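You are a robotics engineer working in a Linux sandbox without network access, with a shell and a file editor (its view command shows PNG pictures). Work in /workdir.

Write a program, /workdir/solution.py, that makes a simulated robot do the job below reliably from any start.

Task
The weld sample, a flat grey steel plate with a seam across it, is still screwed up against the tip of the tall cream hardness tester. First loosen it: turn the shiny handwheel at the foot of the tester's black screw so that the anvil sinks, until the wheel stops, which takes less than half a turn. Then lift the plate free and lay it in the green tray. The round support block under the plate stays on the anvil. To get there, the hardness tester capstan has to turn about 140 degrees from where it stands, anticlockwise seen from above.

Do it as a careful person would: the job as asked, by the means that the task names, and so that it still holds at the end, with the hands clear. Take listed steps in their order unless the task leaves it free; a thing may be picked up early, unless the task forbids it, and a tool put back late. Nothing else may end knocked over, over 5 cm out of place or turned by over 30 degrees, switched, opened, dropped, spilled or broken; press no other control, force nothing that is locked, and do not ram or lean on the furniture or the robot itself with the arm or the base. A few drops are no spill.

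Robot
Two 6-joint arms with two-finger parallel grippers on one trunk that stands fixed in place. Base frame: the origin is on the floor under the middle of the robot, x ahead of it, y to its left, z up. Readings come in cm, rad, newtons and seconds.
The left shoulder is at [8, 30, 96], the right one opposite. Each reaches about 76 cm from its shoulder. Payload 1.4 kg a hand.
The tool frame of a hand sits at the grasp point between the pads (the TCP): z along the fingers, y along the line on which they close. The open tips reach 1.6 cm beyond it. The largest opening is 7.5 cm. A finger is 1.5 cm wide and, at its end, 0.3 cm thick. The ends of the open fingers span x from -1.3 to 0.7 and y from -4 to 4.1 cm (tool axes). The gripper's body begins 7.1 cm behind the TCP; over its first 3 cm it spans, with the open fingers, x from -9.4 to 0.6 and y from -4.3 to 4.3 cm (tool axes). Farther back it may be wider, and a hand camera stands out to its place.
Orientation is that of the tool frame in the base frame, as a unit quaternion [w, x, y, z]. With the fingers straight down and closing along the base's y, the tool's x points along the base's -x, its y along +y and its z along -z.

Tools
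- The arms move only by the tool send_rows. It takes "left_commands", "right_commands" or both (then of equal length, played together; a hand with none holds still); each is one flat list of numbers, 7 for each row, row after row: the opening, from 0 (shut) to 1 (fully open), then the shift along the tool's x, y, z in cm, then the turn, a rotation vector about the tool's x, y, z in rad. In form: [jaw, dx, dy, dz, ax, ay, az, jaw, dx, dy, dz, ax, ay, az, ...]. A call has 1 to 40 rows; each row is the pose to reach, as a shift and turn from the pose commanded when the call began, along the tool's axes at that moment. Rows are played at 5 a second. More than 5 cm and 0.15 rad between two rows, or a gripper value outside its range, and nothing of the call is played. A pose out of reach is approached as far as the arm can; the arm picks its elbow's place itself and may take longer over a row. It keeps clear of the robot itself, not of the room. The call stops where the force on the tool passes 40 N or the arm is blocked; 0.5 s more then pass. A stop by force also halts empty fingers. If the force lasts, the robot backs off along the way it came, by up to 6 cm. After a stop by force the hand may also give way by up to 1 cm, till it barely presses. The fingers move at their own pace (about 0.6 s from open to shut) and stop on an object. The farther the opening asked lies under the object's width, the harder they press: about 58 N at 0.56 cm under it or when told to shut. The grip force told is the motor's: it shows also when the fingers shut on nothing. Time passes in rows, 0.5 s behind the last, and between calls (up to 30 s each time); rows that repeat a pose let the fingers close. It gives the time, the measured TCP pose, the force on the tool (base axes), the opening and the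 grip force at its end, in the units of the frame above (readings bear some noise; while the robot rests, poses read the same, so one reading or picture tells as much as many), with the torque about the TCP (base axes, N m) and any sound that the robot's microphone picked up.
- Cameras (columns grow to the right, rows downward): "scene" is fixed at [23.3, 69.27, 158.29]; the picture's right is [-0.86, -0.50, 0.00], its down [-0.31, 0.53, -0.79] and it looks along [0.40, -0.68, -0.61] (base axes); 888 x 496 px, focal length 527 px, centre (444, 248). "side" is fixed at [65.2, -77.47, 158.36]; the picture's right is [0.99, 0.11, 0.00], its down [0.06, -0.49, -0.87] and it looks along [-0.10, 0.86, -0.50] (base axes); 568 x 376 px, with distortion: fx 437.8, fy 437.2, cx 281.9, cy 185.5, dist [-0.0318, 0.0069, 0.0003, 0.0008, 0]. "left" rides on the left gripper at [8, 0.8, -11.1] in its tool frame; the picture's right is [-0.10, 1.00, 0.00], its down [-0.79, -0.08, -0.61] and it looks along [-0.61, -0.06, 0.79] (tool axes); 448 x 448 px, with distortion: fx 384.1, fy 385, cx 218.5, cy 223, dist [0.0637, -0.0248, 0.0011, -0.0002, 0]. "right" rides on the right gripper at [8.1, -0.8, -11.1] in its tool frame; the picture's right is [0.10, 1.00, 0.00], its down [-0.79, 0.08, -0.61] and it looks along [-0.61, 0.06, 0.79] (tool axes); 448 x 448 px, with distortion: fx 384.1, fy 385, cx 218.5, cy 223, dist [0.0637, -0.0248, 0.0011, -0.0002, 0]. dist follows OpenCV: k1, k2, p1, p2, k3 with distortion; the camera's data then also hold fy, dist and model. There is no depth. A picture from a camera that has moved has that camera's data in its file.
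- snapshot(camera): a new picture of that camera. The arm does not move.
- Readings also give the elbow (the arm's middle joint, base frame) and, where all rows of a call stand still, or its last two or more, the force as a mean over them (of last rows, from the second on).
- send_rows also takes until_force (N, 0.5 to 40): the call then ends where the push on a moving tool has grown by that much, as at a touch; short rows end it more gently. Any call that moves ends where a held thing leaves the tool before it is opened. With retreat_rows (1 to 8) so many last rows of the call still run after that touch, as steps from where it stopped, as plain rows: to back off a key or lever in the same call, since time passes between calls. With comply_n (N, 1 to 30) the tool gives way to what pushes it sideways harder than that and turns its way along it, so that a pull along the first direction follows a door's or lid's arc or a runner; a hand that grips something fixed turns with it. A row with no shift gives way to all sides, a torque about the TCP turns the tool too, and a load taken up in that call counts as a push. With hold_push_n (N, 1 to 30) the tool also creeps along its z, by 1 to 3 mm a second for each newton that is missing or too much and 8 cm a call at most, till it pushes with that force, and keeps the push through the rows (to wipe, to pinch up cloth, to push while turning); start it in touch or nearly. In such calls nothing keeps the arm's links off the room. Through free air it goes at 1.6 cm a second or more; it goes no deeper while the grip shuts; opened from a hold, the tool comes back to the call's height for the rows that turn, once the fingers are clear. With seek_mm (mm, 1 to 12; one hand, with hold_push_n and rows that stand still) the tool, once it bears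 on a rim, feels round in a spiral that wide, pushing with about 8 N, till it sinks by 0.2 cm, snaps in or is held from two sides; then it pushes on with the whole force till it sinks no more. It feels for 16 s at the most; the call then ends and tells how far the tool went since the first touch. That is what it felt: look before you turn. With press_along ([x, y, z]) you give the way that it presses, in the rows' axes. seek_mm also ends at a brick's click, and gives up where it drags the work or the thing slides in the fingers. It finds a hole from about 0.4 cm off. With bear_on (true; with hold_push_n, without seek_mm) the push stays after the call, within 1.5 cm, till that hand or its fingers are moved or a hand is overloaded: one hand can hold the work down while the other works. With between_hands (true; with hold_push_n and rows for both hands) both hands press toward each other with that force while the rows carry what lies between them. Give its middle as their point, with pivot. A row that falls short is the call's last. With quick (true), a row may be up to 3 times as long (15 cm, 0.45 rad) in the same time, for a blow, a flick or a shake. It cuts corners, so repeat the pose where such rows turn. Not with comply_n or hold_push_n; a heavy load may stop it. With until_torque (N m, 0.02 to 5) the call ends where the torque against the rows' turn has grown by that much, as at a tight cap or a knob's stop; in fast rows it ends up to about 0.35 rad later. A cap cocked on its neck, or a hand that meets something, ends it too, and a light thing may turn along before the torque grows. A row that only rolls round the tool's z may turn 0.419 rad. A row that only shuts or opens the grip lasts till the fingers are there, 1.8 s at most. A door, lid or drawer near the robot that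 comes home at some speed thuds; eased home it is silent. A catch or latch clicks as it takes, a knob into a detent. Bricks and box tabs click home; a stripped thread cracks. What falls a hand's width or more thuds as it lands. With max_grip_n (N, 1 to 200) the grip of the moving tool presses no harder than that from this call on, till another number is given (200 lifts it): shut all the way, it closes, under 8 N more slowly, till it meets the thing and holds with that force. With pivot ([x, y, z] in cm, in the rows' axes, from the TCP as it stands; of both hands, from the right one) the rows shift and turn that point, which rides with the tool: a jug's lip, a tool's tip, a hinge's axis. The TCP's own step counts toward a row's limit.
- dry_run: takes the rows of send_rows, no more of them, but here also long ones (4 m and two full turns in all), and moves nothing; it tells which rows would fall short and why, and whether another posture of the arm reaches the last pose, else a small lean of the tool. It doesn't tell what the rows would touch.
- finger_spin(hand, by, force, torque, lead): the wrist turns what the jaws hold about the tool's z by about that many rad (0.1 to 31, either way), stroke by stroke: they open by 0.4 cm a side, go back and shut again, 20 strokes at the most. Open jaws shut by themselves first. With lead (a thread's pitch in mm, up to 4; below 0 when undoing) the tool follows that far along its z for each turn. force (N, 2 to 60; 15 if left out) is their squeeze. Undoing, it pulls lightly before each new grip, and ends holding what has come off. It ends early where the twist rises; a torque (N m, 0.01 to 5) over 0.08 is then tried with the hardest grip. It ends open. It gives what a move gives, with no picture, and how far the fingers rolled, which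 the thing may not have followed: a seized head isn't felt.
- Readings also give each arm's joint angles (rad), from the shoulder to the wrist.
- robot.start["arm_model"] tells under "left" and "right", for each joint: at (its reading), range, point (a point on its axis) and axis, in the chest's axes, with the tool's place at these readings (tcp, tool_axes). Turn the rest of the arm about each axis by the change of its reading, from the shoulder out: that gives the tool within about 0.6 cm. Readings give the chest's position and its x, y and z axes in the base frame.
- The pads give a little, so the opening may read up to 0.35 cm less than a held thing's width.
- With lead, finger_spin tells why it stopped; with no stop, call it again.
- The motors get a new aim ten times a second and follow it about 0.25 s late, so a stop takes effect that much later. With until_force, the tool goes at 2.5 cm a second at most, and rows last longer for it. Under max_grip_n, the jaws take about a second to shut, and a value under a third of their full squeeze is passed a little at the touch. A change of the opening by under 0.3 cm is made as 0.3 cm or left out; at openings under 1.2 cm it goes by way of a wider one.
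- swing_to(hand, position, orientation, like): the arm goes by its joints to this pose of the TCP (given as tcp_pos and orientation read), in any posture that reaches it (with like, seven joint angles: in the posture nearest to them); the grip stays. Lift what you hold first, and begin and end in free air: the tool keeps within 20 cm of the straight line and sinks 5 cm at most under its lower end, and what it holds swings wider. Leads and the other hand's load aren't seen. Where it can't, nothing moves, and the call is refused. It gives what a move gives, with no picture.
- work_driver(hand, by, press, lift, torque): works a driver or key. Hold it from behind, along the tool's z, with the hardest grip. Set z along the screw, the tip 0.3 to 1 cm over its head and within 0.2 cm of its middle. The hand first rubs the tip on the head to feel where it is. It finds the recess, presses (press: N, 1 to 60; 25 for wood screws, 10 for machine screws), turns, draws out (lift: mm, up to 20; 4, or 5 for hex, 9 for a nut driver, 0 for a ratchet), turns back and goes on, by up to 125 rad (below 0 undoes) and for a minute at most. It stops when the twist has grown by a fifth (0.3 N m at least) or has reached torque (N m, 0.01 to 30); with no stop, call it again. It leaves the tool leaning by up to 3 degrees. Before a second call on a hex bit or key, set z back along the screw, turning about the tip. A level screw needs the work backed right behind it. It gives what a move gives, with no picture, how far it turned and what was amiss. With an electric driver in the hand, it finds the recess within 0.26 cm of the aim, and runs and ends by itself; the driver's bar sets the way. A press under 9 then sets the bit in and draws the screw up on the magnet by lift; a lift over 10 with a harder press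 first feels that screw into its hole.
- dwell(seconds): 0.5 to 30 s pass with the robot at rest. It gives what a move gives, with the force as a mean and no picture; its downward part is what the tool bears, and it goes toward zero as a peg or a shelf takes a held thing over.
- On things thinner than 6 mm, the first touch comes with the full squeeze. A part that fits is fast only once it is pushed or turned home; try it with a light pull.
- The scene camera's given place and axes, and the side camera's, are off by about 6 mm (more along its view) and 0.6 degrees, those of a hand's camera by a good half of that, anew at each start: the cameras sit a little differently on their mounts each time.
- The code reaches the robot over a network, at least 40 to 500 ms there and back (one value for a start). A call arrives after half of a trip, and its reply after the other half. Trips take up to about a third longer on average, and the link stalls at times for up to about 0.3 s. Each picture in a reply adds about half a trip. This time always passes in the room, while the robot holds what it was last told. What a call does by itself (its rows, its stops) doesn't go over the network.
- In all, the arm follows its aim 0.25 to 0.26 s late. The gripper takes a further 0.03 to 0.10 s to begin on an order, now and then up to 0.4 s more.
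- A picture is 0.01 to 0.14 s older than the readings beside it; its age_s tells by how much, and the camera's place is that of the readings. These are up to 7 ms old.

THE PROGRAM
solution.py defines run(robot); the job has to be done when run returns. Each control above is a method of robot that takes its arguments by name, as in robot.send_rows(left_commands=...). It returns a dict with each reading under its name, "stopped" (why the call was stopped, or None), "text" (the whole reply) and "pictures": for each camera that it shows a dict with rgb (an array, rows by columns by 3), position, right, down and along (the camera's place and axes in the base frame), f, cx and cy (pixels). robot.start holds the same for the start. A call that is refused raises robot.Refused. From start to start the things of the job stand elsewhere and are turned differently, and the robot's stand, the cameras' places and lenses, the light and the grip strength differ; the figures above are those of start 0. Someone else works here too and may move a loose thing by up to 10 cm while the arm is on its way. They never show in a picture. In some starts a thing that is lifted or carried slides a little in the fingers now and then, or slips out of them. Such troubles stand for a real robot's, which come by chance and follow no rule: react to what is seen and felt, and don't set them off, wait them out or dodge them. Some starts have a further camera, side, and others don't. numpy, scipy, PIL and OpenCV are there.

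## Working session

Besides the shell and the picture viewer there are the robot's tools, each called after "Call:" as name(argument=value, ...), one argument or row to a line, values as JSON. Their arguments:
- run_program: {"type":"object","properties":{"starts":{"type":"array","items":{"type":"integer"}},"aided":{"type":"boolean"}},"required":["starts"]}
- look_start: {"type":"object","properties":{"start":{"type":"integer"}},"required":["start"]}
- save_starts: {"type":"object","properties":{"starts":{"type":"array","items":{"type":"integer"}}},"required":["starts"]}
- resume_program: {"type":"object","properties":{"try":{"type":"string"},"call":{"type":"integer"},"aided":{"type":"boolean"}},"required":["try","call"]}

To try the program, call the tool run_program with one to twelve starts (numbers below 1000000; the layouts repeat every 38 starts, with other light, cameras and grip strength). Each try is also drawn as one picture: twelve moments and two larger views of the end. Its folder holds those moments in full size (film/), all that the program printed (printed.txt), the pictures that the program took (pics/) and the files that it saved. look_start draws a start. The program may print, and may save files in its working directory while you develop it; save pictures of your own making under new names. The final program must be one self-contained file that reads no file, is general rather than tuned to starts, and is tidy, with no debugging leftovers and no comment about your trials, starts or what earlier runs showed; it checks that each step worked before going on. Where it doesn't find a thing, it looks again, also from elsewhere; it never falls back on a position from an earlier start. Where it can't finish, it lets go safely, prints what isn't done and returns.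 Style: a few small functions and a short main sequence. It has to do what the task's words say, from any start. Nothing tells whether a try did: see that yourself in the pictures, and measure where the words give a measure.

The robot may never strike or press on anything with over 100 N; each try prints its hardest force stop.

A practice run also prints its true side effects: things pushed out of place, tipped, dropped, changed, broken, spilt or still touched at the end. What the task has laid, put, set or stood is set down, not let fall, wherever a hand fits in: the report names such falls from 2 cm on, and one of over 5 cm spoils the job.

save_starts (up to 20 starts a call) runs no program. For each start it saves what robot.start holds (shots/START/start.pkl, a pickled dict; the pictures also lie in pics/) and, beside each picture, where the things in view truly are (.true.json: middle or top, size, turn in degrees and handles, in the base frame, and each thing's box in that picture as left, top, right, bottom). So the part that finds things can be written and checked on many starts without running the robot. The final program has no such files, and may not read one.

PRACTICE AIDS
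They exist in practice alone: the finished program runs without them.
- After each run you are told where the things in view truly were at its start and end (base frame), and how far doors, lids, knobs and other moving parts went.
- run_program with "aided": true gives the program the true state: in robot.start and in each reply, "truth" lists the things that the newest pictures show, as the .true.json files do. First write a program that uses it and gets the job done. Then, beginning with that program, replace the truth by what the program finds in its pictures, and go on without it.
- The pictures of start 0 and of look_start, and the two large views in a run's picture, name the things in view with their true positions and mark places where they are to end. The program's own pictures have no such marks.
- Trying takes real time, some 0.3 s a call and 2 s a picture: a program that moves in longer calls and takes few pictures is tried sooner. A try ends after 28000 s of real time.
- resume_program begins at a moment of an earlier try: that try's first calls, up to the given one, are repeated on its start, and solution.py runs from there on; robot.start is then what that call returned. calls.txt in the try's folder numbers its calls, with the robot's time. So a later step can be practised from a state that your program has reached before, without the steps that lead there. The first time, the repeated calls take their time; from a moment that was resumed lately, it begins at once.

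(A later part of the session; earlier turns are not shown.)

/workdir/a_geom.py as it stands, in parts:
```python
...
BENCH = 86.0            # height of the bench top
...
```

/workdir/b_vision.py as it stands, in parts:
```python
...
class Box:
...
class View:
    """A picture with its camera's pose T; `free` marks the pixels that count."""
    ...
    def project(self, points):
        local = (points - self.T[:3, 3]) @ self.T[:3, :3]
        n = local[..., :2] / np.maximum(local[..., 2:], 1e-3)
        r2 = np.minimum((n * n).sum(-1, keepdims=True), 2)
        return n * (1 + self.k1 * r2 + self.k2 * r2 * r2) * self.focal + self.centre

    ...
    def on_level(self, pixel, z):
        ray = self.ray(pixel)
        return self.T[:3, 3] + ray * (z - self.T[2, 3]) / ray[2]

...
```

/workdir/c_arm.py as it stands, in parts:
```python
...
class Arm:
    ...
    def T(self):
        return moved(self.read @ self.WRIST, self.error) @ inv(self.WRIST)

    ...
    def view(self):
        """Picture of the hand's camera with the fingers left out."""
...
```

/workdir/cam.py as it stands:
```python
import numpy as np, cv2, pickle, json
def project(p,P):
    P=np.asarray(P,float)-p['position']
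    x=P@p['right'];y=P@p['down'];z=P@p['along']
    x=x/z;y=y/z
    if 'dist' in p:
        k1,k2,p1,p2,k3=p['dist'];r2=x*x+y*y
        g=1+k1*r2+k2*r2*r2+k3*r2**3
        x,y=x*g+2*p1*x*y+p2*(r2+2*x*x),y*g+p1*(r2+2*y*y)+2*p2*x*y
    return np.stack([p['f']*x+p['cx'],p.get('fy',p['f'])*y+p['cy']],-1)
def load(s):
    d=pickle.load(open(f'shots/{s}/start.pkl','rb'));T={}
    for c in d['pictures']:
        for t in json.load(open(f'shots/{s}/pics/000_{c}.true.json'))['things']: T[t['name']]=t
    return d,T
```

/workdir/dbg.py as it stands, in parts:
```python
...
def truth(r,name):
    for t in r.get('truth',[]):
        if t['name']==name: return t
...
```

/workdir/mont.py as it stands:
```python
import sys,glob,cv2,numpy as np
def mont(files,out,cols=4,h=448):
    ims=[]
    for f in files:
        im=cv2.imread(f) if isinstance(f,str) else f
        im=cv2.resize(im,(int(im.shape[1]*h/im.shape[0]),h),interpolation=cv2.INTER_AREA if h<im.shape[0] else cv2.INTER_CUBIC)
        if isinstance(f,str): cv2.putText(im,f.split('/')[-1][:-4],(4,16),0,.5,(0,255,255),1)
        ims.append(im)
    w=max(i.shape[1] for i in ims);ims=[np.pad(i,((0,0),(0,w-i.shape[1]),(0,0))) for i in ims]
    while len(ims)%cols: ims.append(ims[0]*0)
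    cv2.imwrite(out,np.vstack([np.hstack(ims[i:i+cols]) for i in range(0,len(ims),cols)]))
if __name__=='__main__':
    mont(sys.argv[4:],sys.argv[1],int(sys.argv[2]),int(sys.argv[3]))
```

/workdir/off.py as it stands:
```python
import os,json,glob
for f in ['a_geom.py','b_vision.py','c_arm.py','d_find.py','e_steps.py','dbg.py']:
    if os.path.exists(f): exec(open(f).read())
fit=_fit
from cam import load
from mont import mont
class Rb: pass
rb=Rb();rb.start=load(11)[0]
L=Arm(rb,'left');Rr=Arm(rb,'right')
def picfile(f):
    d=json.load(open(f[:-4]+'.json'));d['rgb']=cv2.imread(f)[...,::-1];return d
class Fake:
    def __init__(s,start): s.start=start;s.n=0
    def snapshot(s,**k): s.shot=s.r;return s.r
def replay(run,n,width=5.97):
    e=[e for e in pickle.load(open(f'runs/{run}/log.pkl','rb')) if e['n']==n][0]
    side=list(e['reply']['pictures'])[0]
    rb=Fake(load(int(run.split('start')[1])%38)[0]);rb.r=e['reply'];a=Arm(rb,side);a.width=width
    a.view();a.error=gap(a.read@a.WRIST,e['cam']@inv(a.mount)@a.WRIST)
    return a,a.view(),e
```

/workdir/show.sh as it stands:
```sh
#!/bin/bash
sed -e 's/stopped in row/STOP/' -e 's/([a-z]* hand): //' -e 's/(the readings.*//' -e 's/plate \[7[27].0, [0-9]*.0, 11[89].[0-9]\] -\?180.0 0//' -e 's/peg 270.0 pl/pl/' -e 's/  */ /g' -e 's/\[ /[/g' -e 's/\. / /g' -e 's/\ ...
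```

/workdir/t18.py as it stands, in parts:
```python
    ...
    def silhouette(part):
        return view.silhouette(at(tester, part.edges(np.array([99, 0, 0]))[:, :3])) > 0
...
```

Call:
run_program(
  starts=[2,5,6,7,8,9,10,11],
  aided=true,
)

```text
start 2: the program ran to its end; ended at 307 s after 156 calls; force stops 0; side effects: none; picture: runs/020_start2/film.png
truly, at the start (base frame, cm): hardness tester capstan middle [74.1, 5.1, 100.2], turned to 140.4 degrees (shut 0.0, open 1260.0); weld sample middle [72.0, 5.0, 119.2], turned -180.0 degrees; tested tray inside top [56.9, -36.8, 86.4], turned 179.0 degrees; tested tray middle [56.9, -36.8, 89.0], turned 179.0 degrees; spring plunger middle [56.2, -46.6, 87.8], turned -90.0 degrees; blue plunger pin middle [56.2, -46.6, 90.4], slid to -0.0 (shut 0.0, open 1.8); hardness test block middle [64.7, -27.6, 87.5], turned -90.0 degrees; spring plunger middle [56.2, -53.6, 87.8], turned -90.0 degrees; red plunger pin middle [56.2, -53.6, 90.4], slid to -0.0 (shut 0.0, open 1.8); hardness test block middle [73.2, -27.6, 87.5], turned -90.0 degrees; spring plunger middle [56.2, -60.6, 87.8], turned -90.0 degrees; yellow plunger pin middle [56.2, -60.6, 90.4], slid to -0.0 (shut 0.0, open 1.8); spring tester power button middle [78.4, -42.8, 107.5], slid to -0.0 (shut 0.0, open 0.3)
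truly, at the end (base frame, cm): hardness tester capstan middle [74.2, 4.9, 100.2], turned to -0.0 degrees (shut 0.0, open 1260.0); weld sample middle [57.5, -36.4, 87.2], turned -179.0 degrees; tested tray inside top [56.9, -36.8, 86.4], turned 179.0 degrees; tested tray middle [56.9, -36.8, 89.0], turned 179.0 degrees; blue plunger pin middle [56.2, -46.6, 90.4], slid to -0.0 (shut 0.0, open 1.8); spring plunger middle [56.2, -46.6, 87.8], turned -90.0 degrees; red plunger pin middle [56.2, -53.6, 90.4], slid to -0.0 (shut 0.0, open 1.8); spring plunger middle [56.2, -53.6, 87.8], turned -90.0 degrees; yellow plunger pin middle [56.2, -60.6, 90.4], slid to -0.0 (shut 0.0, open 1.8); hardness test block middle [64.7, -27.6, 87.5], turned -90.0 degrees; spring plunger middle [56.2, -60.6, 87.8], turned -90.0 degrees; hardness test block middle [73.2, -27.6, 87.5], turned -90.0 degrees
truly, parts that move: hardness tester capstan turns from 0 (shut) to 1260 (open) degrees: 140.4 at the start, -0 to 140.4 on the way, -0 at the end; blue plunger pin slides from 0 (shut) to 18 (open) mm: -0 at the start, -0 to -0 on the way, -0 at the end; red plunger pin slides from 0 (shut) to 18 (open) mm: -0 at the start, -0 to -0 on the way, -0 at the end; yellow plunger pin slides from 0 (shut) to 18 (open) mm: -0 at the start, -0 to -0 on the way, -0 at the end; spring tester power button slides from 0 (shut) to 3 (open) mm: -0 at the start, -0 to -0 on the way, -0 at the end; hardness tester anvil slides from 0 (shut) to 35 (open) mm: 3.9 at the start, -0 to 3.9 on the way, -0 at the end; hardness tester power button slides from 0 (shut) to 3 (open) mm: -0 at the start, -0 to -0 on the way, -0 at the end; hardness tester indenter slides from 0 (shut) to 6 (open) mm: -0 at the start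, -0 to -0 on the way, -0 at the end

start 5: the program ran to its end; ended at 221 s after 109 calls; force stops 0; side effects: none; picture: runs/020_start5/film.png
truly, at the start (base frame, cm): hardness tester capstan middle [79.1, 20.1, 100.2], turned to 140.4 degrees (shut 0.0, open 1260.0); weld sample middle [77.0, 20.0, 119.2], turned -180.0 degrees; tested tray inside top [56.1, -13.7, 86.4], turned 90.0 degrees; spring plunger middle [61.2, -28.9, 87.8], turned -90.0 degrees; blue plunger pin middle [61.2, -28.9, 90.4], slid to -0.0 (shut 0.0, open 1.8); spring plunger middle [61.2, -35.9, 87.8], turned -90.0 degrees; red plunger pin middle [61.2, -35.9, 90.4], slid to -0.0 (shut 0.0, open 1.8); tested tray middle [56.1, -13.7, 89.0], turned 90.0 degrees; spring plunger middle [61.2, -42.9, 87.8], turned -90.0 degrees; yellow plunger pin middle [61.2, -42.9, 90.4], slid to -0.0 (shut 0.0, open 1.8); hardness test block middle [69.7, -9.9, 87.5], turned -90.0 degrees; rubber test block middle [61.2, -64.5, 87.2], turned -90.0 degrees; hardness test block middle [78.2, -9.9, 87.5], turned -90.0 degrees
truly, at the end (base frame, cm): hardness tester capstan middle [79.2, 19.9, 100.2], turned to -0.0 degrees (shut 0.0, open 1260.0); weld sample middle [62.1, 2.5, 86.8], turned -171.0 degrees; tested tray inside top [56.1, -14.1, 86.4], turned 90.0 degrees; red plunger pin middle [61.2, -35.9, 90.4], slid to -0.0 (shut 0.0, open 1.8); blue plunger pin middle [61.2, -28.9, 90.4], slid to -0.0 (shut 0.0, open 1.8); yellow plunger pin middle [61.2, -42.9, 90.4], slid to -0.0 (shut 0.0, open 1.8); spring plunger middle [61.2, -35.9, 87.8], turned -90.0 degrees; spring plunger middle [61.2, -28.9, 87.8], turned -90.0 degrees; spring plunger middle [61.2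, -42.9, 87.8], turned -90.0 degrees; tested tray middle [56.1, -14.1, 89.0], turned 90.0 degrees; rubber test block middle [61.2, -57.0, 87.2], turned -90.0 degrees; rubber test block middle [61.2, -64.5, 87.2], turned -90.0 degrees
truly, parts that move: hardness tester capstan turns from 0 (shut) to 1260 (open) degrees: 140.4 at the start, -0 to 140.4 on the way, -0 at the end; blue plunger pin slides from 0 (shut) to 18 (open) mm: -0 at the start, -0 to -0 on the way, -0 at the end; red plunger pin slides from 0 (shut) to 18 (open) mm: -0 at the start, -0 to -0 on the way, -0 at the end; yellow plunger pin slides from 0 (shut) to 18 (open) mm: -0 at the start, -0 to -0 on the way, -0 at the end; hardness tester anvil slides from 0 (shut) to 35 (open) mm: 3.9 at the start, -0 to 3.9 on the way, -0 at the end; hardness tester indenter slides from 0 (shut) to 6 (open) mm: -0 at the start, -0 to -0 on the way, -0 at the end; hardness tester power button slides from 0 (shut) to 3 (open) mm: -0 at the start, -0 to -0 on the way, -0 at the end; hardness tester start button slides from 0 (shut) to 3 (open) mm: -0 at the start, -0 to -0 on the way, -0 at the end

start 6: the program ran to its end; ended at 169 s after 105 calls; force stops 1, the hardest at 40 N; side effects: none; picture: runs/020_start6/film.png
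truly, at the start (base frame, cm): hardness tester capstan middle [74.1, 5.1, 100.2], turned to 140.4 degrees (shut 0.0, open 1260.0); weld sample middle [72.0, 5.0, 119.2], turned -180.0 degrees; tested tray inside top [56.9, -35.3, 86.4], turned 179.0 degrees; tested tray middle [56.9, -35.3, 89.0], turned 179.0 degrees; spring plunger middle [56.2, -45.1, 87.8], turned -90.0 degrees; blue plunger pin middle [56.2, -45.1, 90.4], slid to -0.0 (shut 0.0, open 1.8); hardness test block middle [64.7, -26.1, 87.5], turned -90.0 degrees; spring plunger middle [56.2, -52.1, 87.8], turned -90.0 degrees; red plunger pin middle [56.2, -52.1, 90.4], slid to -0.0 (shut 0.0, open 1.8); spring plunger middle [56.2, -59.1, 87.8], turned -90.0 degrees; yellow plunger pin middle [56.2, -59.1, 90.4], slid to -0.0 (shut 0.0, open 1.8); hardness test block middle [73.2, -26.1, 87.5], turned -90.0 degrees; spring tester power button middle [78.4, -42.8, 107.5], slid to -0.0 (shut 0.0, open 0.3)
truly, at the end (base frame, cm): hardness tester capstan middle [74.2, 4.9, 100.2], turned to -0.0 degrees (shut 0.0, open 1260.0); weld sample middle [57.4, -35.3, 87.2], turned -179.0 degrees; tested tray inside top [56.9, -35.3, 86.4], turned 179.0 degrees; blue plunger pin middle [56.2, -45.1, 90.4], slid to -0.0 (shut 0.0, open 1.8); tested tray middle [56.9, -35.3, 89.0], turned 179.0 degrees; spring plunger middle [56.2, -45.1, 87.8], turned -90.0 degrees; red plunger pin middle [56.2, -52.1, 90.4], slid to -0.0 (shut 0.0, open 1.8); spring plunger middle [56.2, -52.1, 87.8], turned -90.0 degrees; yellow plunger pin middle [56.2, -59.1, 90.4], slid to -0.0 (shut 0.0, open 1.8); spring plunger middle [56.2, -59.1, 87.8], turned -90.0 degrees; hardness test block middle [64.7, -26.1, 87.5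], turned -90.0 degrees; hardness test block middle [73.2, -26.1, 87.5], turned -90.0 degrees
truly, parts that move: hardness tester capstan turns from 0 (shut) to 1260 (open) degrees: 140.4 at the start, -0 to 140.4 on the way, -0 at the end; blue plunger pin slides from 0 (shut) to 18 (open) mm: -0 at the start, -0 to -0 on the way, -0 at the end; red plunger pin slides from 0 (shut) to 18 (open) mm: -0 at the start, -0 to -0 on the way, -0 at the end; yellow plunger pin slides from 0 (shut) to 18 (open) mm: -0 at the start, -0 to -0 on the way, -0 at the end; spring tester power button slides from 0 (shut) to 3 (open) mm: -0 at the start, -0 to -0 on the way, -0 at the end; hardness tester anvil slides from 0 (shut) to 35 (open) mm: 3.9 at the start, -0 to 3.9 on the way, -0 at the end; hardness tester indenter slides from 0 (shut) to 6 (open) mm: -0 at the start, -0 to -0 on the way, -0 at the end; hardness tester power button slides from 0 (shut) to 3 (open) mm: -0 at the start, -0 to -0 on the way, -0 at the end

start 7: the program ran to its end; ended at 155 s after 87 calls; force stops 0; side effects: none; picture: runs/020_start7/film.png
truly, at the start (base frame, cm): hardness tester capstan middle [74.1, 5.1, 100.2], turned to 140.4 degrees (shut 0.0, open 1260.0); weld sample middle [72.0, 5.0, 119.2], turned -180.0 degrees; tested tray inside top [56.9, -31.8, 86.4], turned 179.0 degrees; tested tray middle [56.9, -31.8, 89.0], turned 179.0 degrees; spring plunger middle [56.2, -41.6, 87.8], turned -90.0 degrees; blue plunger pin middle [56.2, -41.6, 90.4], slid to -0.0 (shut 0.0, open 1.8); spring plunger middle [56.2, -48.6, 87.8], turned -90.0 degrees; red plunger pin middle [56.2, -48.6, 90.4], slid to -0.0 (shut 0.0, open 1.8); hardness test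 block middle [64.7, -22.6, 87.5], turned -90.0 degrees; spring plunger middle [56.2, -55.6, 87.8], turned -90.0 degrees; yellow plunger pin middle [56.2, -55.6, 90.4], slid to -0.0 (shut 0.0, open 1.8); hardness test block middle [73.2, -22.6, 87.5], turned -90.0 degrees; spring tester power button middle [78.4, -42.8, 107.5], slid to -0.0 (shut 0.0, open 0.3)
truly, at the end (base frame, cm): hardness tester capstan middle [74.2, 4.9, 100.2], turned to 0.0 degrees (shut 0.0, open 1260.0); weld sample middle [57.4, -32.1, 87.2], turned 176.0 degrees; tested tray inside top [56.9, -31.8, 86.4], turned 179.0 degrees; blue plunger pin middle [56.2, -41.6, 90.4], slid to -0.0 (shut 0.0, open 1.8); spring plunger middle [56.2, -41.6, 87.8], turned -90.0 degrees; tested tray middle [56.9, -31.8, 89.0], turned 179.0 degrees; red plunger pin middle [56.2, -48.6, 90.4], slid to -0.0 (shut 0.0, open 1.8); spring plunger middle [56.2, -48.6, 87.8], turned -90.0 degrees; yellow plunger pin middle [56.2, -55.6, 90.4], slid to -0.0 (shut 0.0, open 1.8); spring plunger middle [56.2, -55.6, 87.8], turned -90.0 degrees; hardness test block middle [64.7, -22.6, 87.5], turned -90.0 degrees; hardness test block middle [73.2, -22.6, 87.5], turned -90.0 degrees
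truly, parts that move: hardness tester capstan turns from 0 (shut) to 1260 (open) degrees: 140.4 at the start, -0 to 140.4 on the way, 0 at the end; blue plunger pin slides from 0 (shut) to 18 (open) mm: -0 at the start, -0 to -0 on the way, -0 at the end; red plunger pin slides from 0 (shut) to 18 (open) mm: -0 at the start, -0 to -0 on the way, -0 at the end; yellow plunger pin slides from 0 (shut) to 18 (open) mm: -0 at the start, -0 to -0 on the way, -0 at the end; spring tester power button slides from 0 (shut) to 3 (open) mm: -0 at the start, -0 to -0 on the way, -0 at the end; hardness tester anvil slides from 0 (shut) to 35 (open) mm: 3.9 at the start, -0 to 3.9 on the way, 0 at the end; hardness tester indenter slides from 0 (shut) to 6 (open) mm: -0 at the start, -0 to -0 on the way, -0 at the end; hardness tester power button slides from 0 (shut) to 3 (open) mm: -0 at the start, -0 to -0 on the way, -0 at the end

start 8: the program ran to its end; ended at 166 s after 82 calls; force stops 0; side effects: none; picture: runs/020_start8/film.png
truly, at the start (base frame, cm): hardness tester capstan middle [74.1, 15.1, 100.2], turned to 140.4 degrees (shut 0.0, open 1260.0); weld sample middle [72.0, 15.0, 119.2], turned -180.0 degrees; tested tray inside top [56.9, -19.6, 86.4], turned 179.0 degrees; spring plunger middle [56.2, -29.4, 87.8], turned -90.0 degrees; blue plunger pin middle [56.2, -29.4, 90.4], slid to -0.0 (shut 0.0, open 1.8); spring plunger middle [56.2, -36.4, 87.8], turned -90.0 degrees; red plunger pin middle [56.2, -36.4, 90.4], slid to -0.0 (shut 0.0, open 1.8); tested tray middle [56.9, -19.6, 89.0], turned 179.0 degrees; spring plunger middle [56.2, -43.4, 87.8], turned -90.0 degrees; yellow plunger pin middle [56.2, -43.4,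 90.4], slid to -0.0 (shut 0.0, open 1.8); hardness test block middle [64.7, -10.4, 87.5], turned -90.0 degrees; rubber test block middle [56.2, -62.0, 87.2], turned -90.0 degrees; hardness test block middle [73.2, -10.4, 87.5], turned -90.0 degrees; hardness tester anvil middle [74.2, 15.0, 108.3], slid to 0.39 (shut 0.0, open 3.5); rubber test block middle [56.2, -69.5, 87.2], turned -90.0 degrees; spring tester power button middle [78.4, -32.8, 107.5], slid to -0.0 (shut 0.0, open 0.3)
truly, at the end (base frame, cm): hardness tester capstan middle [74.2, 14.9, 100.2], turned to -0.0 degrees (shut 0.0, open 1260.0); weld sample middle [57.6, -20.2, 87.2], turned 179.0 degrees; tested tray inside top [56.8, -19.9, 86.4], turned -180.0 degrees; red plunger pin middle [56.2, -36.4, 90.4], slid to -0.0 (shut 0.0, open 1.8); blue plunger pin middle [56.2, -29.4, 90.4], slid to -0.0 (shut 0.0, open 1.8); yellow plunger pin middle [56.2, -43.4, 90.4], slid to -0.0 (shut 0.0, open 1.8); spring plunger middle [56.2, -36.4, 87.8], turned -90.0 degrees; spring plunger middle [56.2, -29.4, 87.8], turned -90.0 degrees; spring plunger middle [56.2, -43.4, 87.8], turned -90.0 degrees; tested tray middle [56.8, -19.9, 89.0], turned -180.0 degrees; rubber test block middle [56.2, -62.0, 87.2], turned -90.0 degrees; hardness test block middle [64.7, -10.4, 87.5], turned -90.0 degrees; rubber test block middle [56.2, -69.5, 87.2], turned -90.0 degrees
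truly, parts that move: hardness tester capstan turns from 0 (shut) to 1260 (open) degrees: 140.4 at the start, -0 to 140.4 on the way, -0 at the end; blue plunger pin slides from 0 (shut) to 18 (open) mm: -0 at the start, -0 to -0 on the way, -0 at the end; red plunger pin slides from 0 (shut) to 18 (open) mm: -0 at the start, -0 to -0 on the way, -0 at the end; yellow plunger pin slides from 0 (shut) to 18 (open) mm: -0 at the start, -0 to -0 on the way, -0 at the end; hardness tester anvil slides from 0 (shut) to 35 (open) mm: 3.9 at the start, -0 to 3.9 on the way, -0 at the end; spring tester power button slides from 0 (shut) to 3 (open) mm: -0 at the start, -0 to -0 on the way, -0 at the end; hardness tester indenter slides from 0 (shut) to 6 (open) mm: -0 at the start, -0 to -0 on the way, -0 at the end; hardness tester power button slides from 0 (shut) to 3 (open) mm: -0 at the start, -0 to -0 on the way, -0 at the end

start 9: the program ran to its end; ended at 310 s after 173 calls; force stops 0; side effects: none; picture: runs/020_start9/film.png
truly, at the start (base frame, cm): hardness tester capstan middle [79.1, 20.1, 100.2], turned to 140.4 degrees (shut 0.0, open 1260.0); weld sample middle [77.0, 20.0, 119.2], turned -180.0 degrees; tested tray inside top [61.9, -26.9, 86.4], turned 179.0 degrees; tested tray middle [61.9, -26.9, 89.0], turned 179.0 degrees; spring plunger middle [61.2, -36.7, 87.8], turned -90.0 degrees; blue plunger pin middle [61.2, -36.7, 90.4], slid to -0.0 (shut 0.0, open 1.8); spring plunger middle [61.2, -43.7, 87.8], turned -90.0 degrees; red plunger pin middle [61.2, -43.7, 90.4], slid to -0.0 (shut 0.0, open 1.8); spring plunger middle [61.2, -50.7, 87.8], turned -90.0 degrees; yellow plunger pin middle [61.2, -50.7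, 90.4], slid to -0.0 (shut 0.0, open 1.8); hardness test block middle [69.7, -17.7, 87.5], turned -90.0 degrees; rubber test block middle [61.2, -57.0, 87.2], turned -90.0 degrees; rubber test block middle [61.2, -64.5, 87.2], turned -90.0 degrees; hardness test block middle [78.2, -17.7, 87.5], turned -90.0 degrees
truly, at the end (base frame, cm): hardness tester capstan middle [79.2, 19.9, 100.2], turned to -0.0 degrees (shut 0.0, open 1260.0); weld sample middle [62.1, -5.9, 86.8], turned 175.0 degrees; tested tray inside top [61.9, -26.9, 86.4], turned 179.0 degrees; blue plunger pin middle [61.2, -36.7, 90.4], slid to -0.0 (shut 0.0, open 1.8); red plunger pin middle [61.2, -43.7, 90.4], slid to -0.0 (shut 0.0, open 1.8); spring plunger middle [61.2, -36.7, 87.8], turned -90.0 degrees; spring plunger middle [61.2, -43.7, 87.8], turned -90.0 degrees; tested tray middle [61.9, -26.9, 89.0], turned 179.0 degrees; yellow plunger pin middle [61.2, -50.7, 90.4], slid to -0.0 (shut 0.0, open 1.8); spring plunger middle [61.2, -50.7, 87.8], turned -90.0 degrees; rubber test block middle [61.2, -57.0, 87.2], turned -90.0 degrees; rubber test block middle [61.2, -64.5, 87.2], turned -90.0 degrees; hardness test block middle [69.7, -17.7, 87.5], turned -90.0 degrees
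truly, parts that move: hardness tester capstan turns from 0 (shut) to 1260 (open) degrees: 140.4 at the start, -0 to 140.4 on the way, -0 at the end; blue plunger pin slides from 0 (shut) to 18 (open) mm: -0 at the start, -0 to -0 on the way, -0 at the end; red plunger pin slides from 0 (shut) to 18 (open) mm: -0 at the start, -0 to -0 on the way, -0 at the end; yellow plunger pin slides from 0 (shut) to 18 (open) mm: -0 at the start, -0 to -0 on the way, -0 at the end; hardness tester anvil slides from 0 (shut) to 35 (open) mm: 3.9 at the start, -0 to 3.9 on the way, -0 at the end; hardness tester indenter slides from 0 (shut) to 6 (open) mm: -0 at the start, -0 to -0 on the way, -0 at the end; hardness tester power button slides from 0 (shut) to 3 (open) mm: -0 at the start, -0 to -0 on the way, -0 at the end; hardness tester start button slides from 0 (shut) to 3 (open) mm: -0 at the start, -0 to -0 on the way, -0 at the end

start 10: the program ran to its end; ended at 246 s after 121 calls; force stops 0; side effects: none; picture: runs/020_start10/film.png
truly, at the start (base frame, cm): hardness tester capstan middle [74.1, 20.1, 100.2], turned to 140.4 degrees (shut 0.0, open 1260.0); weld sample middle [72.0, 20.0, 119.2], turned -180.0 degrees; tested tray inside top [53.6, -15.9, 86.4], turned 87.0 degrees; spring plunger middle [56.2, -27.6, 87.8], turned -90.0 degrees; blue plunger pin middle [56.2, -27.6, 90.4], slid to -0.0 (shut 0.0, open 1.8); spring plunger middle [56.2, -34.6, 87.8], turned -90.0 degrees; red plunger pin middle [56.2, -34.6, 90.4], slid to -0.0 (shut 0.0, open 1.8); spring plunger middle [56.2, -41.6, 87.8], turned -90.0 degrees; tested tray middle [53.6, -15.9, 89.0], turned 87.0 degrees; yellow plunger pin middle [56.2, -41.6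, 90.4], slid to -0.0 (shut 0.0, open 1.8); rubber test block middle [56.2, -57.0, 87.2], turned -90.0 degrees; hardness test block middle [64.7, -8.6, 87.5], turned -90.0 degrees; hardness test block middle [73.2, -8.6, 87.5], turned -90.0 degrees; hardness tester anvil middle [74.2, 20.0, 108.3], slid to 0.39 (shut 0.0, open 3.5); spring tester power button middle [78.4, -27.8, 107.5], slid to -0.0 (shut 0.0, open 0.3); spring tester zero button middle [78.4, -32.0, 107.8], slid to -0.0 (shut 0.0, open 0.3)
truly, at the end (base frame, cm): hardness tester capstan middle [74.2, 19.9, 100.2], turned to -0.0 degrees (shut 0.0, open 1260.0); weld sample middle [52.7, -16.7, 87.2], turned -95.0 degrees; tested tray inside top [53.4, -15.9, 86.4], turned 87.0 degrees; red plunger pin middle [56.2, -34.6, 90.4], slid to -0.0 (shut 0.0, open 1.8); yellow plunger pin middle [56.2, -41.6, 90.4], slid to -0.0 (shut 0.0, open 1.8); blue plunger pin middle [56.2, -27.6, 90.4], slid to -0.0 (shut 0.0, open 1.8); spring plunger middle [56.2, -34.6, 87.8], turned -90.0 degrees; spring plunger middle [56.2, -41.6, 87.8], turned -90.0 degrees; spring plunger middle [56.2, -27.6, 87.8], turned -90.0 degrees; tested tray middle [53.4, -15.9, 89.0], turned 87.0 degrees; rubber test block middle [56.2, -57.0, 87.2], turned -90.0 degrees; rubber test block middle [56.2, -64.5, 87.2], turned -90.0 degrees; hardness tester anvil middle [74.2, 20.0, 107.9], slid to -0.0 (shut 0.0, open 3.5); hardness test block middle [64.7, -8.6, 87.5], turned -90.0 degrees
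truly, parts that move: hardness tester capstan turns from 0 (shut) to 1260 (open) degrees: 140.4 at the start, -0 to 140.4 on the way, -0 at the end; blue plunger pin slides from 0 (shut) to 18 (open) mm: -0 at the start, -0 to -0 on the way, -0 at the end; red plunger pin slides from 0 (shut) to 18 (open) mm: -0 at the start, -0 to -0 on the way, -0 at the end; yellow plunger pin slides from 0 (shut) to 18 (open) mm: -0 at the start, -0 to -0 on the way, -0 at the end; hardness tester anvil slides from 0 (shut) to 35 (open) mm: 3.9 at the start, -0 to 3.9 on the way, -0 at the end; spring tester power button slides from 0 (shut) to 3 (open) mm: -0 at the start, -0 to -0 on the way, -0 at the end; spring tester zero button slides from 0 (shut) to 3 (open) mm: -0 at the start, -0 to -0 on the way, -0 at the end; hardness tester power button slides from 0 (shut) to 3 (open) mm: -0 at the start, -0 to -0 on the way, -0 at the end

start 11: the program ran to its end; ended at 149 s after 84 calls; force stops 0; side effects: none; picture: runs/020_start11/film.png
truly, at the start (base frame, cm): hardness tester capstan middle [74.1, 5.1, 100.2], turned to 140.4 degrees (shut 0.0, open 1260.0); weld sample middle [72.0, 5.0, 119.2], turned -180.0 degrees; tested tray inside top [55.1, -22.4, 86.4], turned 91.0 degrees; tested tray middle [55.1, -22.4, 89.0], turned 91.0 degrees; spring plunger middle [61.5, -34.0, 87.8], turned -90.0 degrees; blue plunger pin middle [61.5, -34.0, 90.4], slid to -0.0 (shut 0.0, open 1.8); spring plunger middle [61.5, -41.0, 87.8], turned -90.0 degrees; red plunger pin middle [61.5, -41.0, 90.4], slid to -0.0 (shut 0.0, open 1.8); spring plunger middle [61.5, -48.0, 87.8], turned -90.0 degrees; hardness test block middle [70.0, -15.0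, 87.5], turned -90.0 degrees; hardness test block middle [78.5, -15.0, 87.5], turned -90.0 degrees; spring tester power button middle [78.4, -42.8, 107.5], slid to -0.0 (shut 0.0, open 0.3)
truly, at the end (base frame, cm): hardness tester capstan middle [74.2, 4.9, 100.2], turned to -0.0 degrees (shut 0.0, open 1260.0); weld sample middle [54.6, -22.8, 87.2], turned -87.0 degrees; tested tray inside top [55.1, -22.4, 86.4], turned 91.0 degrees; tested tray middle [55.1, -22.4, 89.0], turned 91.0 degrees; blue plunger pin middle [61.5, -34.0, 90.4], slid to -0.0 (shut 0.0, open 1.8); red plunger pin middle [61.5, -41.0, 90.4], slid to -0.0 (shut 0.0, open 1.8); spring plunger middle [61.5, -34.0, 87.8], turned -90.0 degrees; spring plunger middle [61.5, -41.0, 87.8], turned -90.0 degrees; spring plunger middle [61.5, -48.0, 87.8], turned -90.0 degrees; hardness test block middle [70.0, -15.0, 87.5], turned -90.0 degrees
truly, parts that move: hardness tester capstan turns from 0 (shut) to 1260 (open) degrees: 140.4 at the start, -0 to 140.4 on the way, -0 at the end; blue plunger pin slides from 0 (shut) to 18 (open) mm: -0 at the start, -0 to -0 on the way, -0 at the end; red plunger pin slides from 0 (shut) to 18 (open) mm: -0 at the start, -0 to -0 on the way, -0 at the end; spring tester power button slides from 0 (shut) to 3 (open) mm: -0 at the start, -0 to -0 on the way, -0 at the end; hardness tester anvil slides from 0 (shut) to 35 (open) mm: 3.9 at the start, -0 to 3.9 on the way, -0 at the end; hardness tester indenter slides from 0 (shut) to 6 (open) mm: -0 at the start, -0 to -0 on the way, -0 at the end; hardness tester power button slides from 0 (shut) to 3 (open) mm: -0 at the start, -0 to -0 on the way, -0 at the end; hardness tester start button slides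 from 0 (shut) to 3 (open) mm: -0 at the start, -0 to -0 on the way, -0 at the end
```

```bash
cd /workdir && cat > brief.sh <<'EOF'
#!/bin/bash
# brief.sh run : only the decisive lines after the wheel phase
./show.sh $1 ${2:-130} | sed -n '/^FOUND tray/,$p' | grep -vE '^#[0-9]+ [lr][0-9]+ .*sl [0-9.-]+ $|grip (7.5|6.35)|^FOUND tray|grip 0 [0-9.]+ [0-9]\.[0-9] |^#[0-9]+ [lr][12] .*load|^ truth *$' | sed -e 's/ F \[[^]]*\]//' -e 's/; the comm.*//' -e 's/the held thing left the tool/LOST/' -e 's/ tray \[.*//' -e 's/ truth peg [0-9.]*$//'
EOF
chmod +x brief.sh; for r in 5 9; do echo "== $r"; ./brief.sh 020_start$r; done
```

```text
== 5
PLAN 10 right 45 [56.6 7.5] 15
#35 fit 0.71 [-1.3 2 -1.2] [1.5 3.2 2.2]
#38 fit 0.64 [0.5 -0.3 0.1] [0 -1.4 -0.4]
#45 grip 0 5.97 60.1 
 truth plate [56.6, 6.3, 87.7] -164.0 9
PLAN 4 right 45 [57.1 7.3] 16
#57 fit 0.32 [-1.1 -0.8 1.5] [1.7 -0.8 0.7]
 spot plate 67 0.50 [54.6 -11.4] -89
 spot plate 65 0.36 [62.1 -15.8] -89
 spot plate 63 0.51 [64.4 -18.5] 13
 spot plate 74 0.38 [52.1 -12.5] -91
 spot plate 72 0.51 [61.1 -0 ] 13
 spot plate 70 0.46 [84.9 25.8] -2
 spot plate 0.93 [61.5 2.4] 17
FOUND plate [61.5 2.4] 17 truth plate [61.7, 1.3, 86.8] -163.0 0
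PLAN 5 right 45 [61.5 2.4] 17
#82 fit 0.83 [1.6 -0.6 -0.2] [-0.4 -0.1 -1.2]
#84 fit 0.84 [-0.2 -0 -0 ] [0.1 -0.4 0.1]
#90 grip 0 5.97 60.3 
#91 r27 [62.5 3.2 106 ] [19 23 6] e [6.6 24.2 7.8] lag 0.0 w 0.0 sl 0.53 STOP 11 (right): the held thing left the too
 truth plate [62.1, 2.5, 86.8] -171.0 0
#97 match 0.96 [1.3 -0.8] -3.6 truth plate [62.1, 2.5, 86.8] -171.0 0
 spot plate 104 0.55 [66.9 2.7] 9
FOUND plate [66.9 2.7] 9 truth plate [62.1, 2.5, 86.8] -171.0 0
PLAN 353 left 45 [66.9 2.7] 9
PLAN 8 right 45 [56.6 7.5] 15
PLAN 335 left 45 [66.9 2.7] 9
Not done: the plate lies out of reach
 truth plate [62.1, 2.5, 86.8] -171.0 0
 
== 9
PLAN 2 right 60 [57.1 -6.9] 0
#33 fit 0.63 [0.5 0.9 -0.1] [-0.9 0.7 1.7]
#36 fit 0.61 [-0.4 -0.2 -0.1] [0 0.4 -0 ]
#44 grip 0 5.98 57.3 
 truth plate [56.6, -8.6, 86.8] -180.0 0
PLAN 0 right 60 [57.2 -7.2] 0
#55 fit 0.98 [-0.4 -2 -1.5] [0.2 4.3 -1.5]
#57 fit 0.38 [-0.9 1.8 -1.6] [0.2 7.6 -0 ]
 spot plate 67 0.69 [62.3 -8.8] -1
FOUND plate [62.3 -8.8] -1 truth plate [62.4, -6.7, 86.8] -180.0 0
PLAN 3 right 50 [62.3 -8.8] -1
#73 fit 0.88 [0.6 1.7 -1.8] [0.8 4.6 0.3]
#75 fit 0.81 [-0.1 -0.1 -0.5] [-0.4 0.8 -0.4]
#81 grip 0 5.98 57.0 
#82 r24 [63.9 -8.3 102.4] [4 29 9] e [9.9 17.3 4.2] lag 0.0 w 0.0 sl 0.50 STOP 9 (right): the held thing left the to
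 truth plate [62.4, -6.8, 86.8] 173.0 0
#88 match 0.95 [-0.4 -2.7] -3.6 truth plate [62.4, -6.8, 86.8] 173.0 0
 spot plate 95 0.61 [62.6 -9.1] -9
FOUND plate [62.6 -9.1] -9 truth plate [62.4, -6.8, 86.8] 173.0 0
PLAN 3 right 50 [62.6 -9.1] -9
#103 fit 0.95 [0.4 1.5 -1.8] [0.6 4 0.4]
#107 fit 0.82 [0.1 0.3 -0 ] [0.1 -0 0.1]
#113 grip 0 0.0 43.9 
 truth plate [62.5, -6.5, 86.8] 174.0 0
 spot plate 124 0.74 [62.7 -8.9] -8
FOUND plate [62.7 -8.9] -8 truth plate [62.5, -6.6, 86.8] 174.0 0
PLAN 3 right 50 [62.7 -8.9] -8
#131 fit 0.97 [0.3 1.7 -1.8] [0.6 3.9 0.2]
#135 fit 0.82 [0.1 0.1 0 ] [0.2 0 -0.1]
#141 grip 0 5.94 56.8 
#142 r24 [53.8 -25.8 98.8] [-2 44 1] e [-0.1 -0 0.6] lag 5.1 w 5.94 sl 1.30 load 6.9
#143 match 0.84 [-6.1 -2.6] 3.6 truth plate [54.4, -23.8, 96.8] -180.0 3
sight False [-0 0 -0] [-0.1 0 0 ]
#144 r7 [47.7 -28.6 99.1] [2 44 1] e [0 0.1 0.9] lag 4.7 w 5.94 sl 1.61 load 7.5
#145 match 0.47 [5.9 -0.7] -6.6 truth plate [48.4, -26.8, 97.1] -177.0 4
sight False [0 -0 -0.1] [-0 0 0]
#147 r7 [54 -25.5 99.4] [-1 43 1] e [0.1 0.3 1.2] lag 4.6 w 5.94 sl 1.28 load 6.3
#148 match 0.86 [-3.6 -2.2] 1.5 truth plate [54.7, -23.7, 97.4] 180.0 4
sight False [0 0 -0] [-0.1 0 0.1]
#149 r6 [50.5 -28.2 99 ] [0 44 1] e [0.2 -0.1 0.8] lag 4.9 w 5.94 sl 1.48 load 7.4
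#150 match 0.57 [3.1 -0.3] -0.0 truth plate [51.1, -26.3, 97.0] -179.0 4
sight False [-0.1 0 0 ] [-0 -0 -0]
#152 r34 [61.6 -8.2 89.1] [-4 43 5] e [-0 0.5 1.9] lag 2.9 w 5.94 sl 0.63 load -1.1
 truth plate [62.2, -5.9, 86.9] 175.0 2
#155 r2 [62.1 -8.1 91.1] [-3 42 6] e [0.6 0 1.2] lag 0.0 w 4.72 sl 0.58 STOP 2 (right): LOST; th
 truth plate [62.1, -5.9, 86.8] 175.0 0
#161 match 0.96 [-0.8 -3 ] -2.1 truth plate [62.1, -5.9, 86.8] 175.0 0
 spot plate 168 0.46 [66.5 21.5] 35
 spot plate 166 0.39 [51.8 -27 ] -93
 spot plate 164 0.55 [67.1 -27.2] 86
FOUND plate [67.1 -27.2] 86 truth plate [62.1, -5.9, 86.8] 175.0 0
PLAN 781 right 45 [67.1 -27.2] 86
PLAN 1 right 55 [57.1 -2.9] 0
PLAN 781 right 45 [67.1 -27.2] 86
Not done: the plate lies out of reach
 truth plate [62.1, -5.9, 86.8] 175.0 0
 
```

```bash
cd /workdir && R=runs/020_start9; python3 mont.py m.png 4 360 $R/fit143.png $R/fit145.png $R/fit161.png $R/spot168.png $R/spot164.png runs/020_start5/spot067.png runs/020_start5/spot072.png runs/020_start5/spot104.png; ./show.sh 020_start9 | sed -n '/^#107 fit/,/^#113 grip/p;/^#135 fit/,/^#141 grip/p'
```

```text
#107 fit 0.82 [0.1 0.3 -0 ] [0.1 -0 0.1]
#112 r7 [61.6 -9 87.7] [-9 50 -0] e [0.1 -0.1 0.6] lag 1.0 F [2 2 0] w 7.49 sl 0.10 
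#113 grip 0 0.0 43.9 
#135 fit 0.82 [0.1 0.1 0 ] [0.2 0 -0.1]
#140 r7 [61.6 -8.9 87.2] [-8 50 -1] e [0 -0.1 0 ] lag 0.5 F [7 4 -1] w 7.49 sl 0.11 
#141 grip 0 5.94 56.8 
```

View /workdir/m.png

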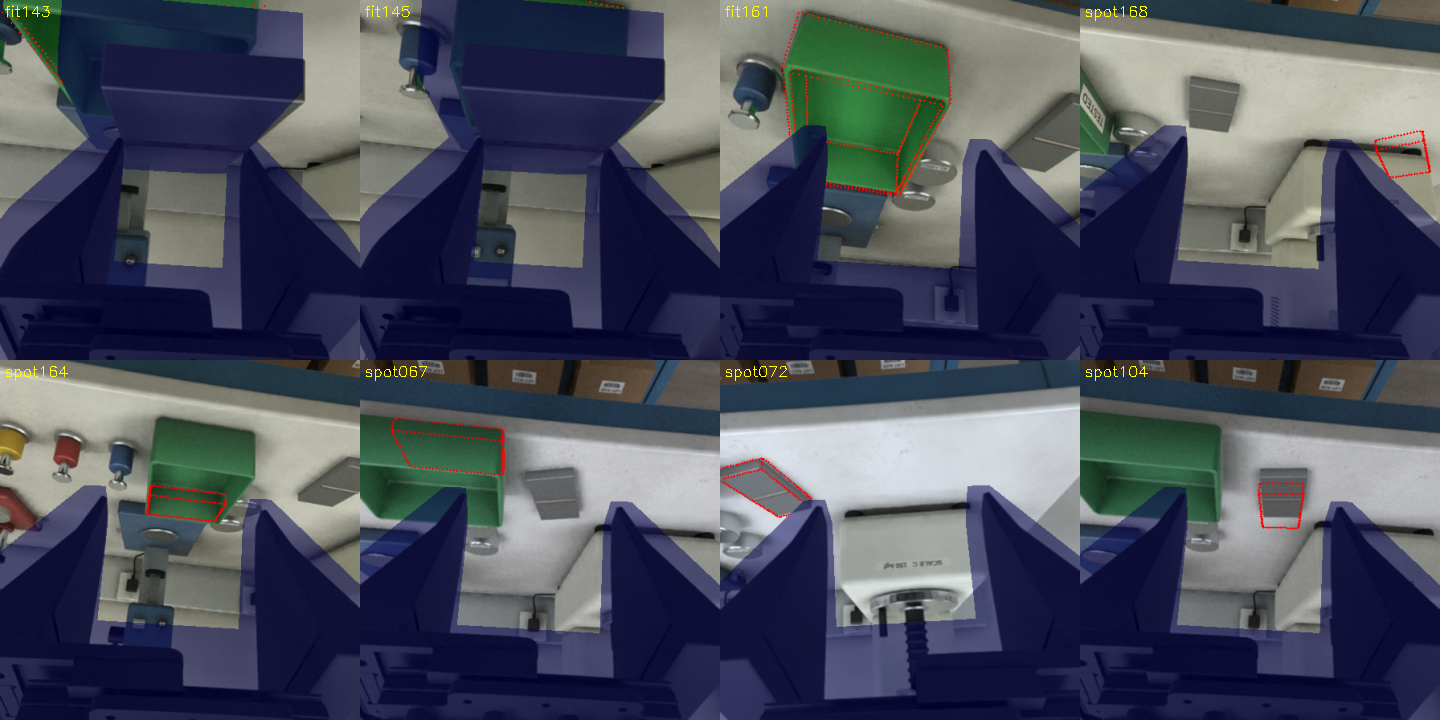

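```bash
cd /workdir && cat > ds.py <<'EOF'
exec(open('off.py').read())
import re
def plate_set():
    out=[]
    for f in sorted(glob.glob('runs/0[2-9]*/log.pkl')):
        for e in pickle.load(open(f,'rb')):
            if e['parts']!=0: continue
            side=list(e['reply']['pictures'])[0];v=View(e['reply']['pictures'][side]);v.T=e['cam'];v.free=np.unpackbits(e['free']).reshape(448,448)
            t=truth(e['reply'],'weld sample');out.append((f[5:-8]+'#%d'%e['n'],v,t))
    return out
def fixed_set():
    """fixed-camera pictures of the plate on the bench"""
    out=[]
    for run,names,t in [('019_start2',['083_scene','084_side'],(56.3,-2.3,179)),('019_start2',['122_scene','123_side','138_scene'],(56.8,-1.3,175))]:
        for n in names: out.append((run+n,View(picfile(f'runs/{run}/pics/{n}.png')),dict(centre=[*t[:2],86.8],yaw=t[2])))
    for run,t in [('020_start5',(62.1,2.5,-171)),('020_start9',(62.1,-5.9,175))]:
        f=sorted(glob.glob(f'runs/{run}/pics/*scene.png'))[-1];out.append((run+'end',View(picfile(f)),dict(centre=[*t[:2],86.8],yaw=t[2])))
    return out
EOF
cat > t19.py <<'EOF'
exec(open('ds.py').read())
def greyish(view):
    rgb=cv2.blur(view.rgb,(3,3)).astype(np.float32)+5
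    light=rgb.mean(-1);size=int(view.focal[0]*14/norm(view.T[:3,3]-view.on_level(view.centre*[1,0.5],BENCH)))|1
    return light,rgb
D=plate_set()+fixed_set();print(len(D))
for n,v,t in D:
    if not t: print(n,'-');continue
    print(n,t['centre'],t['yaw'],t.get('box'))
EOF
python3 t19.py
```

```text
40
020_start10#79 [51.4, 6.3, 86.8] -158.0 None
020_start10#77 [51.4, 6.3, 86.8] -158.0 None
020_start10#75 [51.4, 6.3, 86.8] -158.0 None
020_start10#86 [51.4, 6.3, 86.8] -158.0 None
020_start10#84 [51.4, 6.3, 86.8] -158.0 None
020_start10#82 [51.4, 6.3, 86.8] -158.0 None
020_start2#67 [52.8, -9.0, 86.8] 180.0 None
020_start2#65 [52.8, -9.0, 86.8] 180.0 None
020_start2#63 [52.8, -9.0, 86.8] 180.0 None
020_start2#74 [52.8, -9.0, 86.8] 180.0 None
020_start2#72 [52.8, -9.0, 86.8] 180.0 None
020_start2#70 [52.8, -9.0, 86.8] 180.0 None
020_start2#89 [52.8, -9.0, 86.8] 180.0 None
020_start2#87 [52.8, -9.0, 86.8] 180.0 None
020_start2#85 [52.8, -9.0, 86.8] 180.0 None
020_start2#96 [52.8, -9.0, 86.8] 180.0 None
020_start2#123 [52.7, -9.2, 86.8] -179.0 None
020_start2#121 [52.7, -9.2, 86.8] -179.0 None
020_start2#119 [52.7, -9.2, 86.8] -179.0 None
020_start2#130 [52.7, -9.2, 86.8] -179.0 None
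020_start5#67 [61.7, 1.3, 86.8] -163.0 None
020_start5#65 [61.7, 1.3, 86.8] -163.0 None
020_start5#63 [61.7, 1.3, 86.8] -163.0 None
020_start5#74 [61.7, 1.3, 86.8] -163.0 None
020_start5#72 [61.7, 1.3, 86.8] -163.0 None
020_start5#70 [61.7, 1.3, 86.8] -163.0 None
020_start5#104 [62.1, 2.5, 86.8] -171.0 None
020_start9#67 [62.4, -6.7, 86.8] -180.0 None
020_start9#95 [62.4, -6.8, 86.8] 173.0 None
020_start9#124 [62.5, -6.6, 86.8] 174.0 None
020_start9#168 [62.1, -5.9, 86.8] 175.0 None
020_start9#166 [62.1, -5.9, 86.8] 175.0 None
020_start9#164 [62.1, -5.9, 86.8] 175.0 None
019_start2083_scene [56.3, -2.3, 86.8] 179 None
019_start2084_side [56.3, -2.3, 86.8] 179 None
019_start2122_scene [56.8, -1.3, 86.8] 175 None
019_start2123_side [56.8, -1.3, 86.8] 175 None
019_start2138_scene [56.8, -1.3, 86.8] 175 None
020_start5end [62.1, 2.5, 86.8] -171 None
020_start9end [62.1, -5.9, 86.8] 175 None
```

```bash
cd /workdir && cat > t19.py <<'EOF'
exec(open('ds.py').read())
def grey(view):
    rgb = cv2.blur(view.rgb, (3, 3)).astype(np.float32) + 5
    light = rgb.mean(-1)
    bench = cv2.morphologyEx(light, cv2.MORPH_CLOSE, np.ones((121, 121), np.uint8))
    mask = (light < 0.75 * bench) & (light > 0.25 * bench) & (np.ptp(rgb, axis=-1) < 0.25 * light)
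    return cv2.morphologyEx(mask.astype(np.uint8), cv2.MORPH_CLOSE, np.ones((5, 5), np.uint8)) * view.free
D=plate_set()+fixed_set()
ims=[]
for i in [0,3,6,10,20,24,30,34]:
    n,v,t=D[i];im=v.rgb[...,::-1].copy();m=grey(v)*v.silhouette(Box((42,-66,BENCH),(76,60,BENCH+1.6)).corners);im[m>0,2]=np.minimum(255,im[m>0,2].astype(int)+70)
    u=v.project(np.array(t['centre'])).round().astype(int);print(n,u,v.rgb[max(0,u[1]-3):u[1]+3,max(0,u[0]-3):u[0]+3].reshape(-1,3).mean(0))
    ims.append(im[:300,-448:])
mont(ims,'m.png',4,240)
EOF
python3 t19.py
```

```text
020_start10#79 [319  98] [82.9 84.4 80.9]
020_start10#86 [258  84] [105.3 102.9  96.6]
020_start2#67 [144  97] [88.6 90.6 94.7]
020_start2#72 [-72 121] [164.2 160.2 160.2]
020_start5#67 [244 165] [95.4 97.5 99.1]
020_start5#72 [ 78 165] [124.7 125.  126.6]
020_start9#168 [181 156] [94.6 96.5 88.6]
019_start2084_side [299 215] [132.9 135.6 142.1]
```

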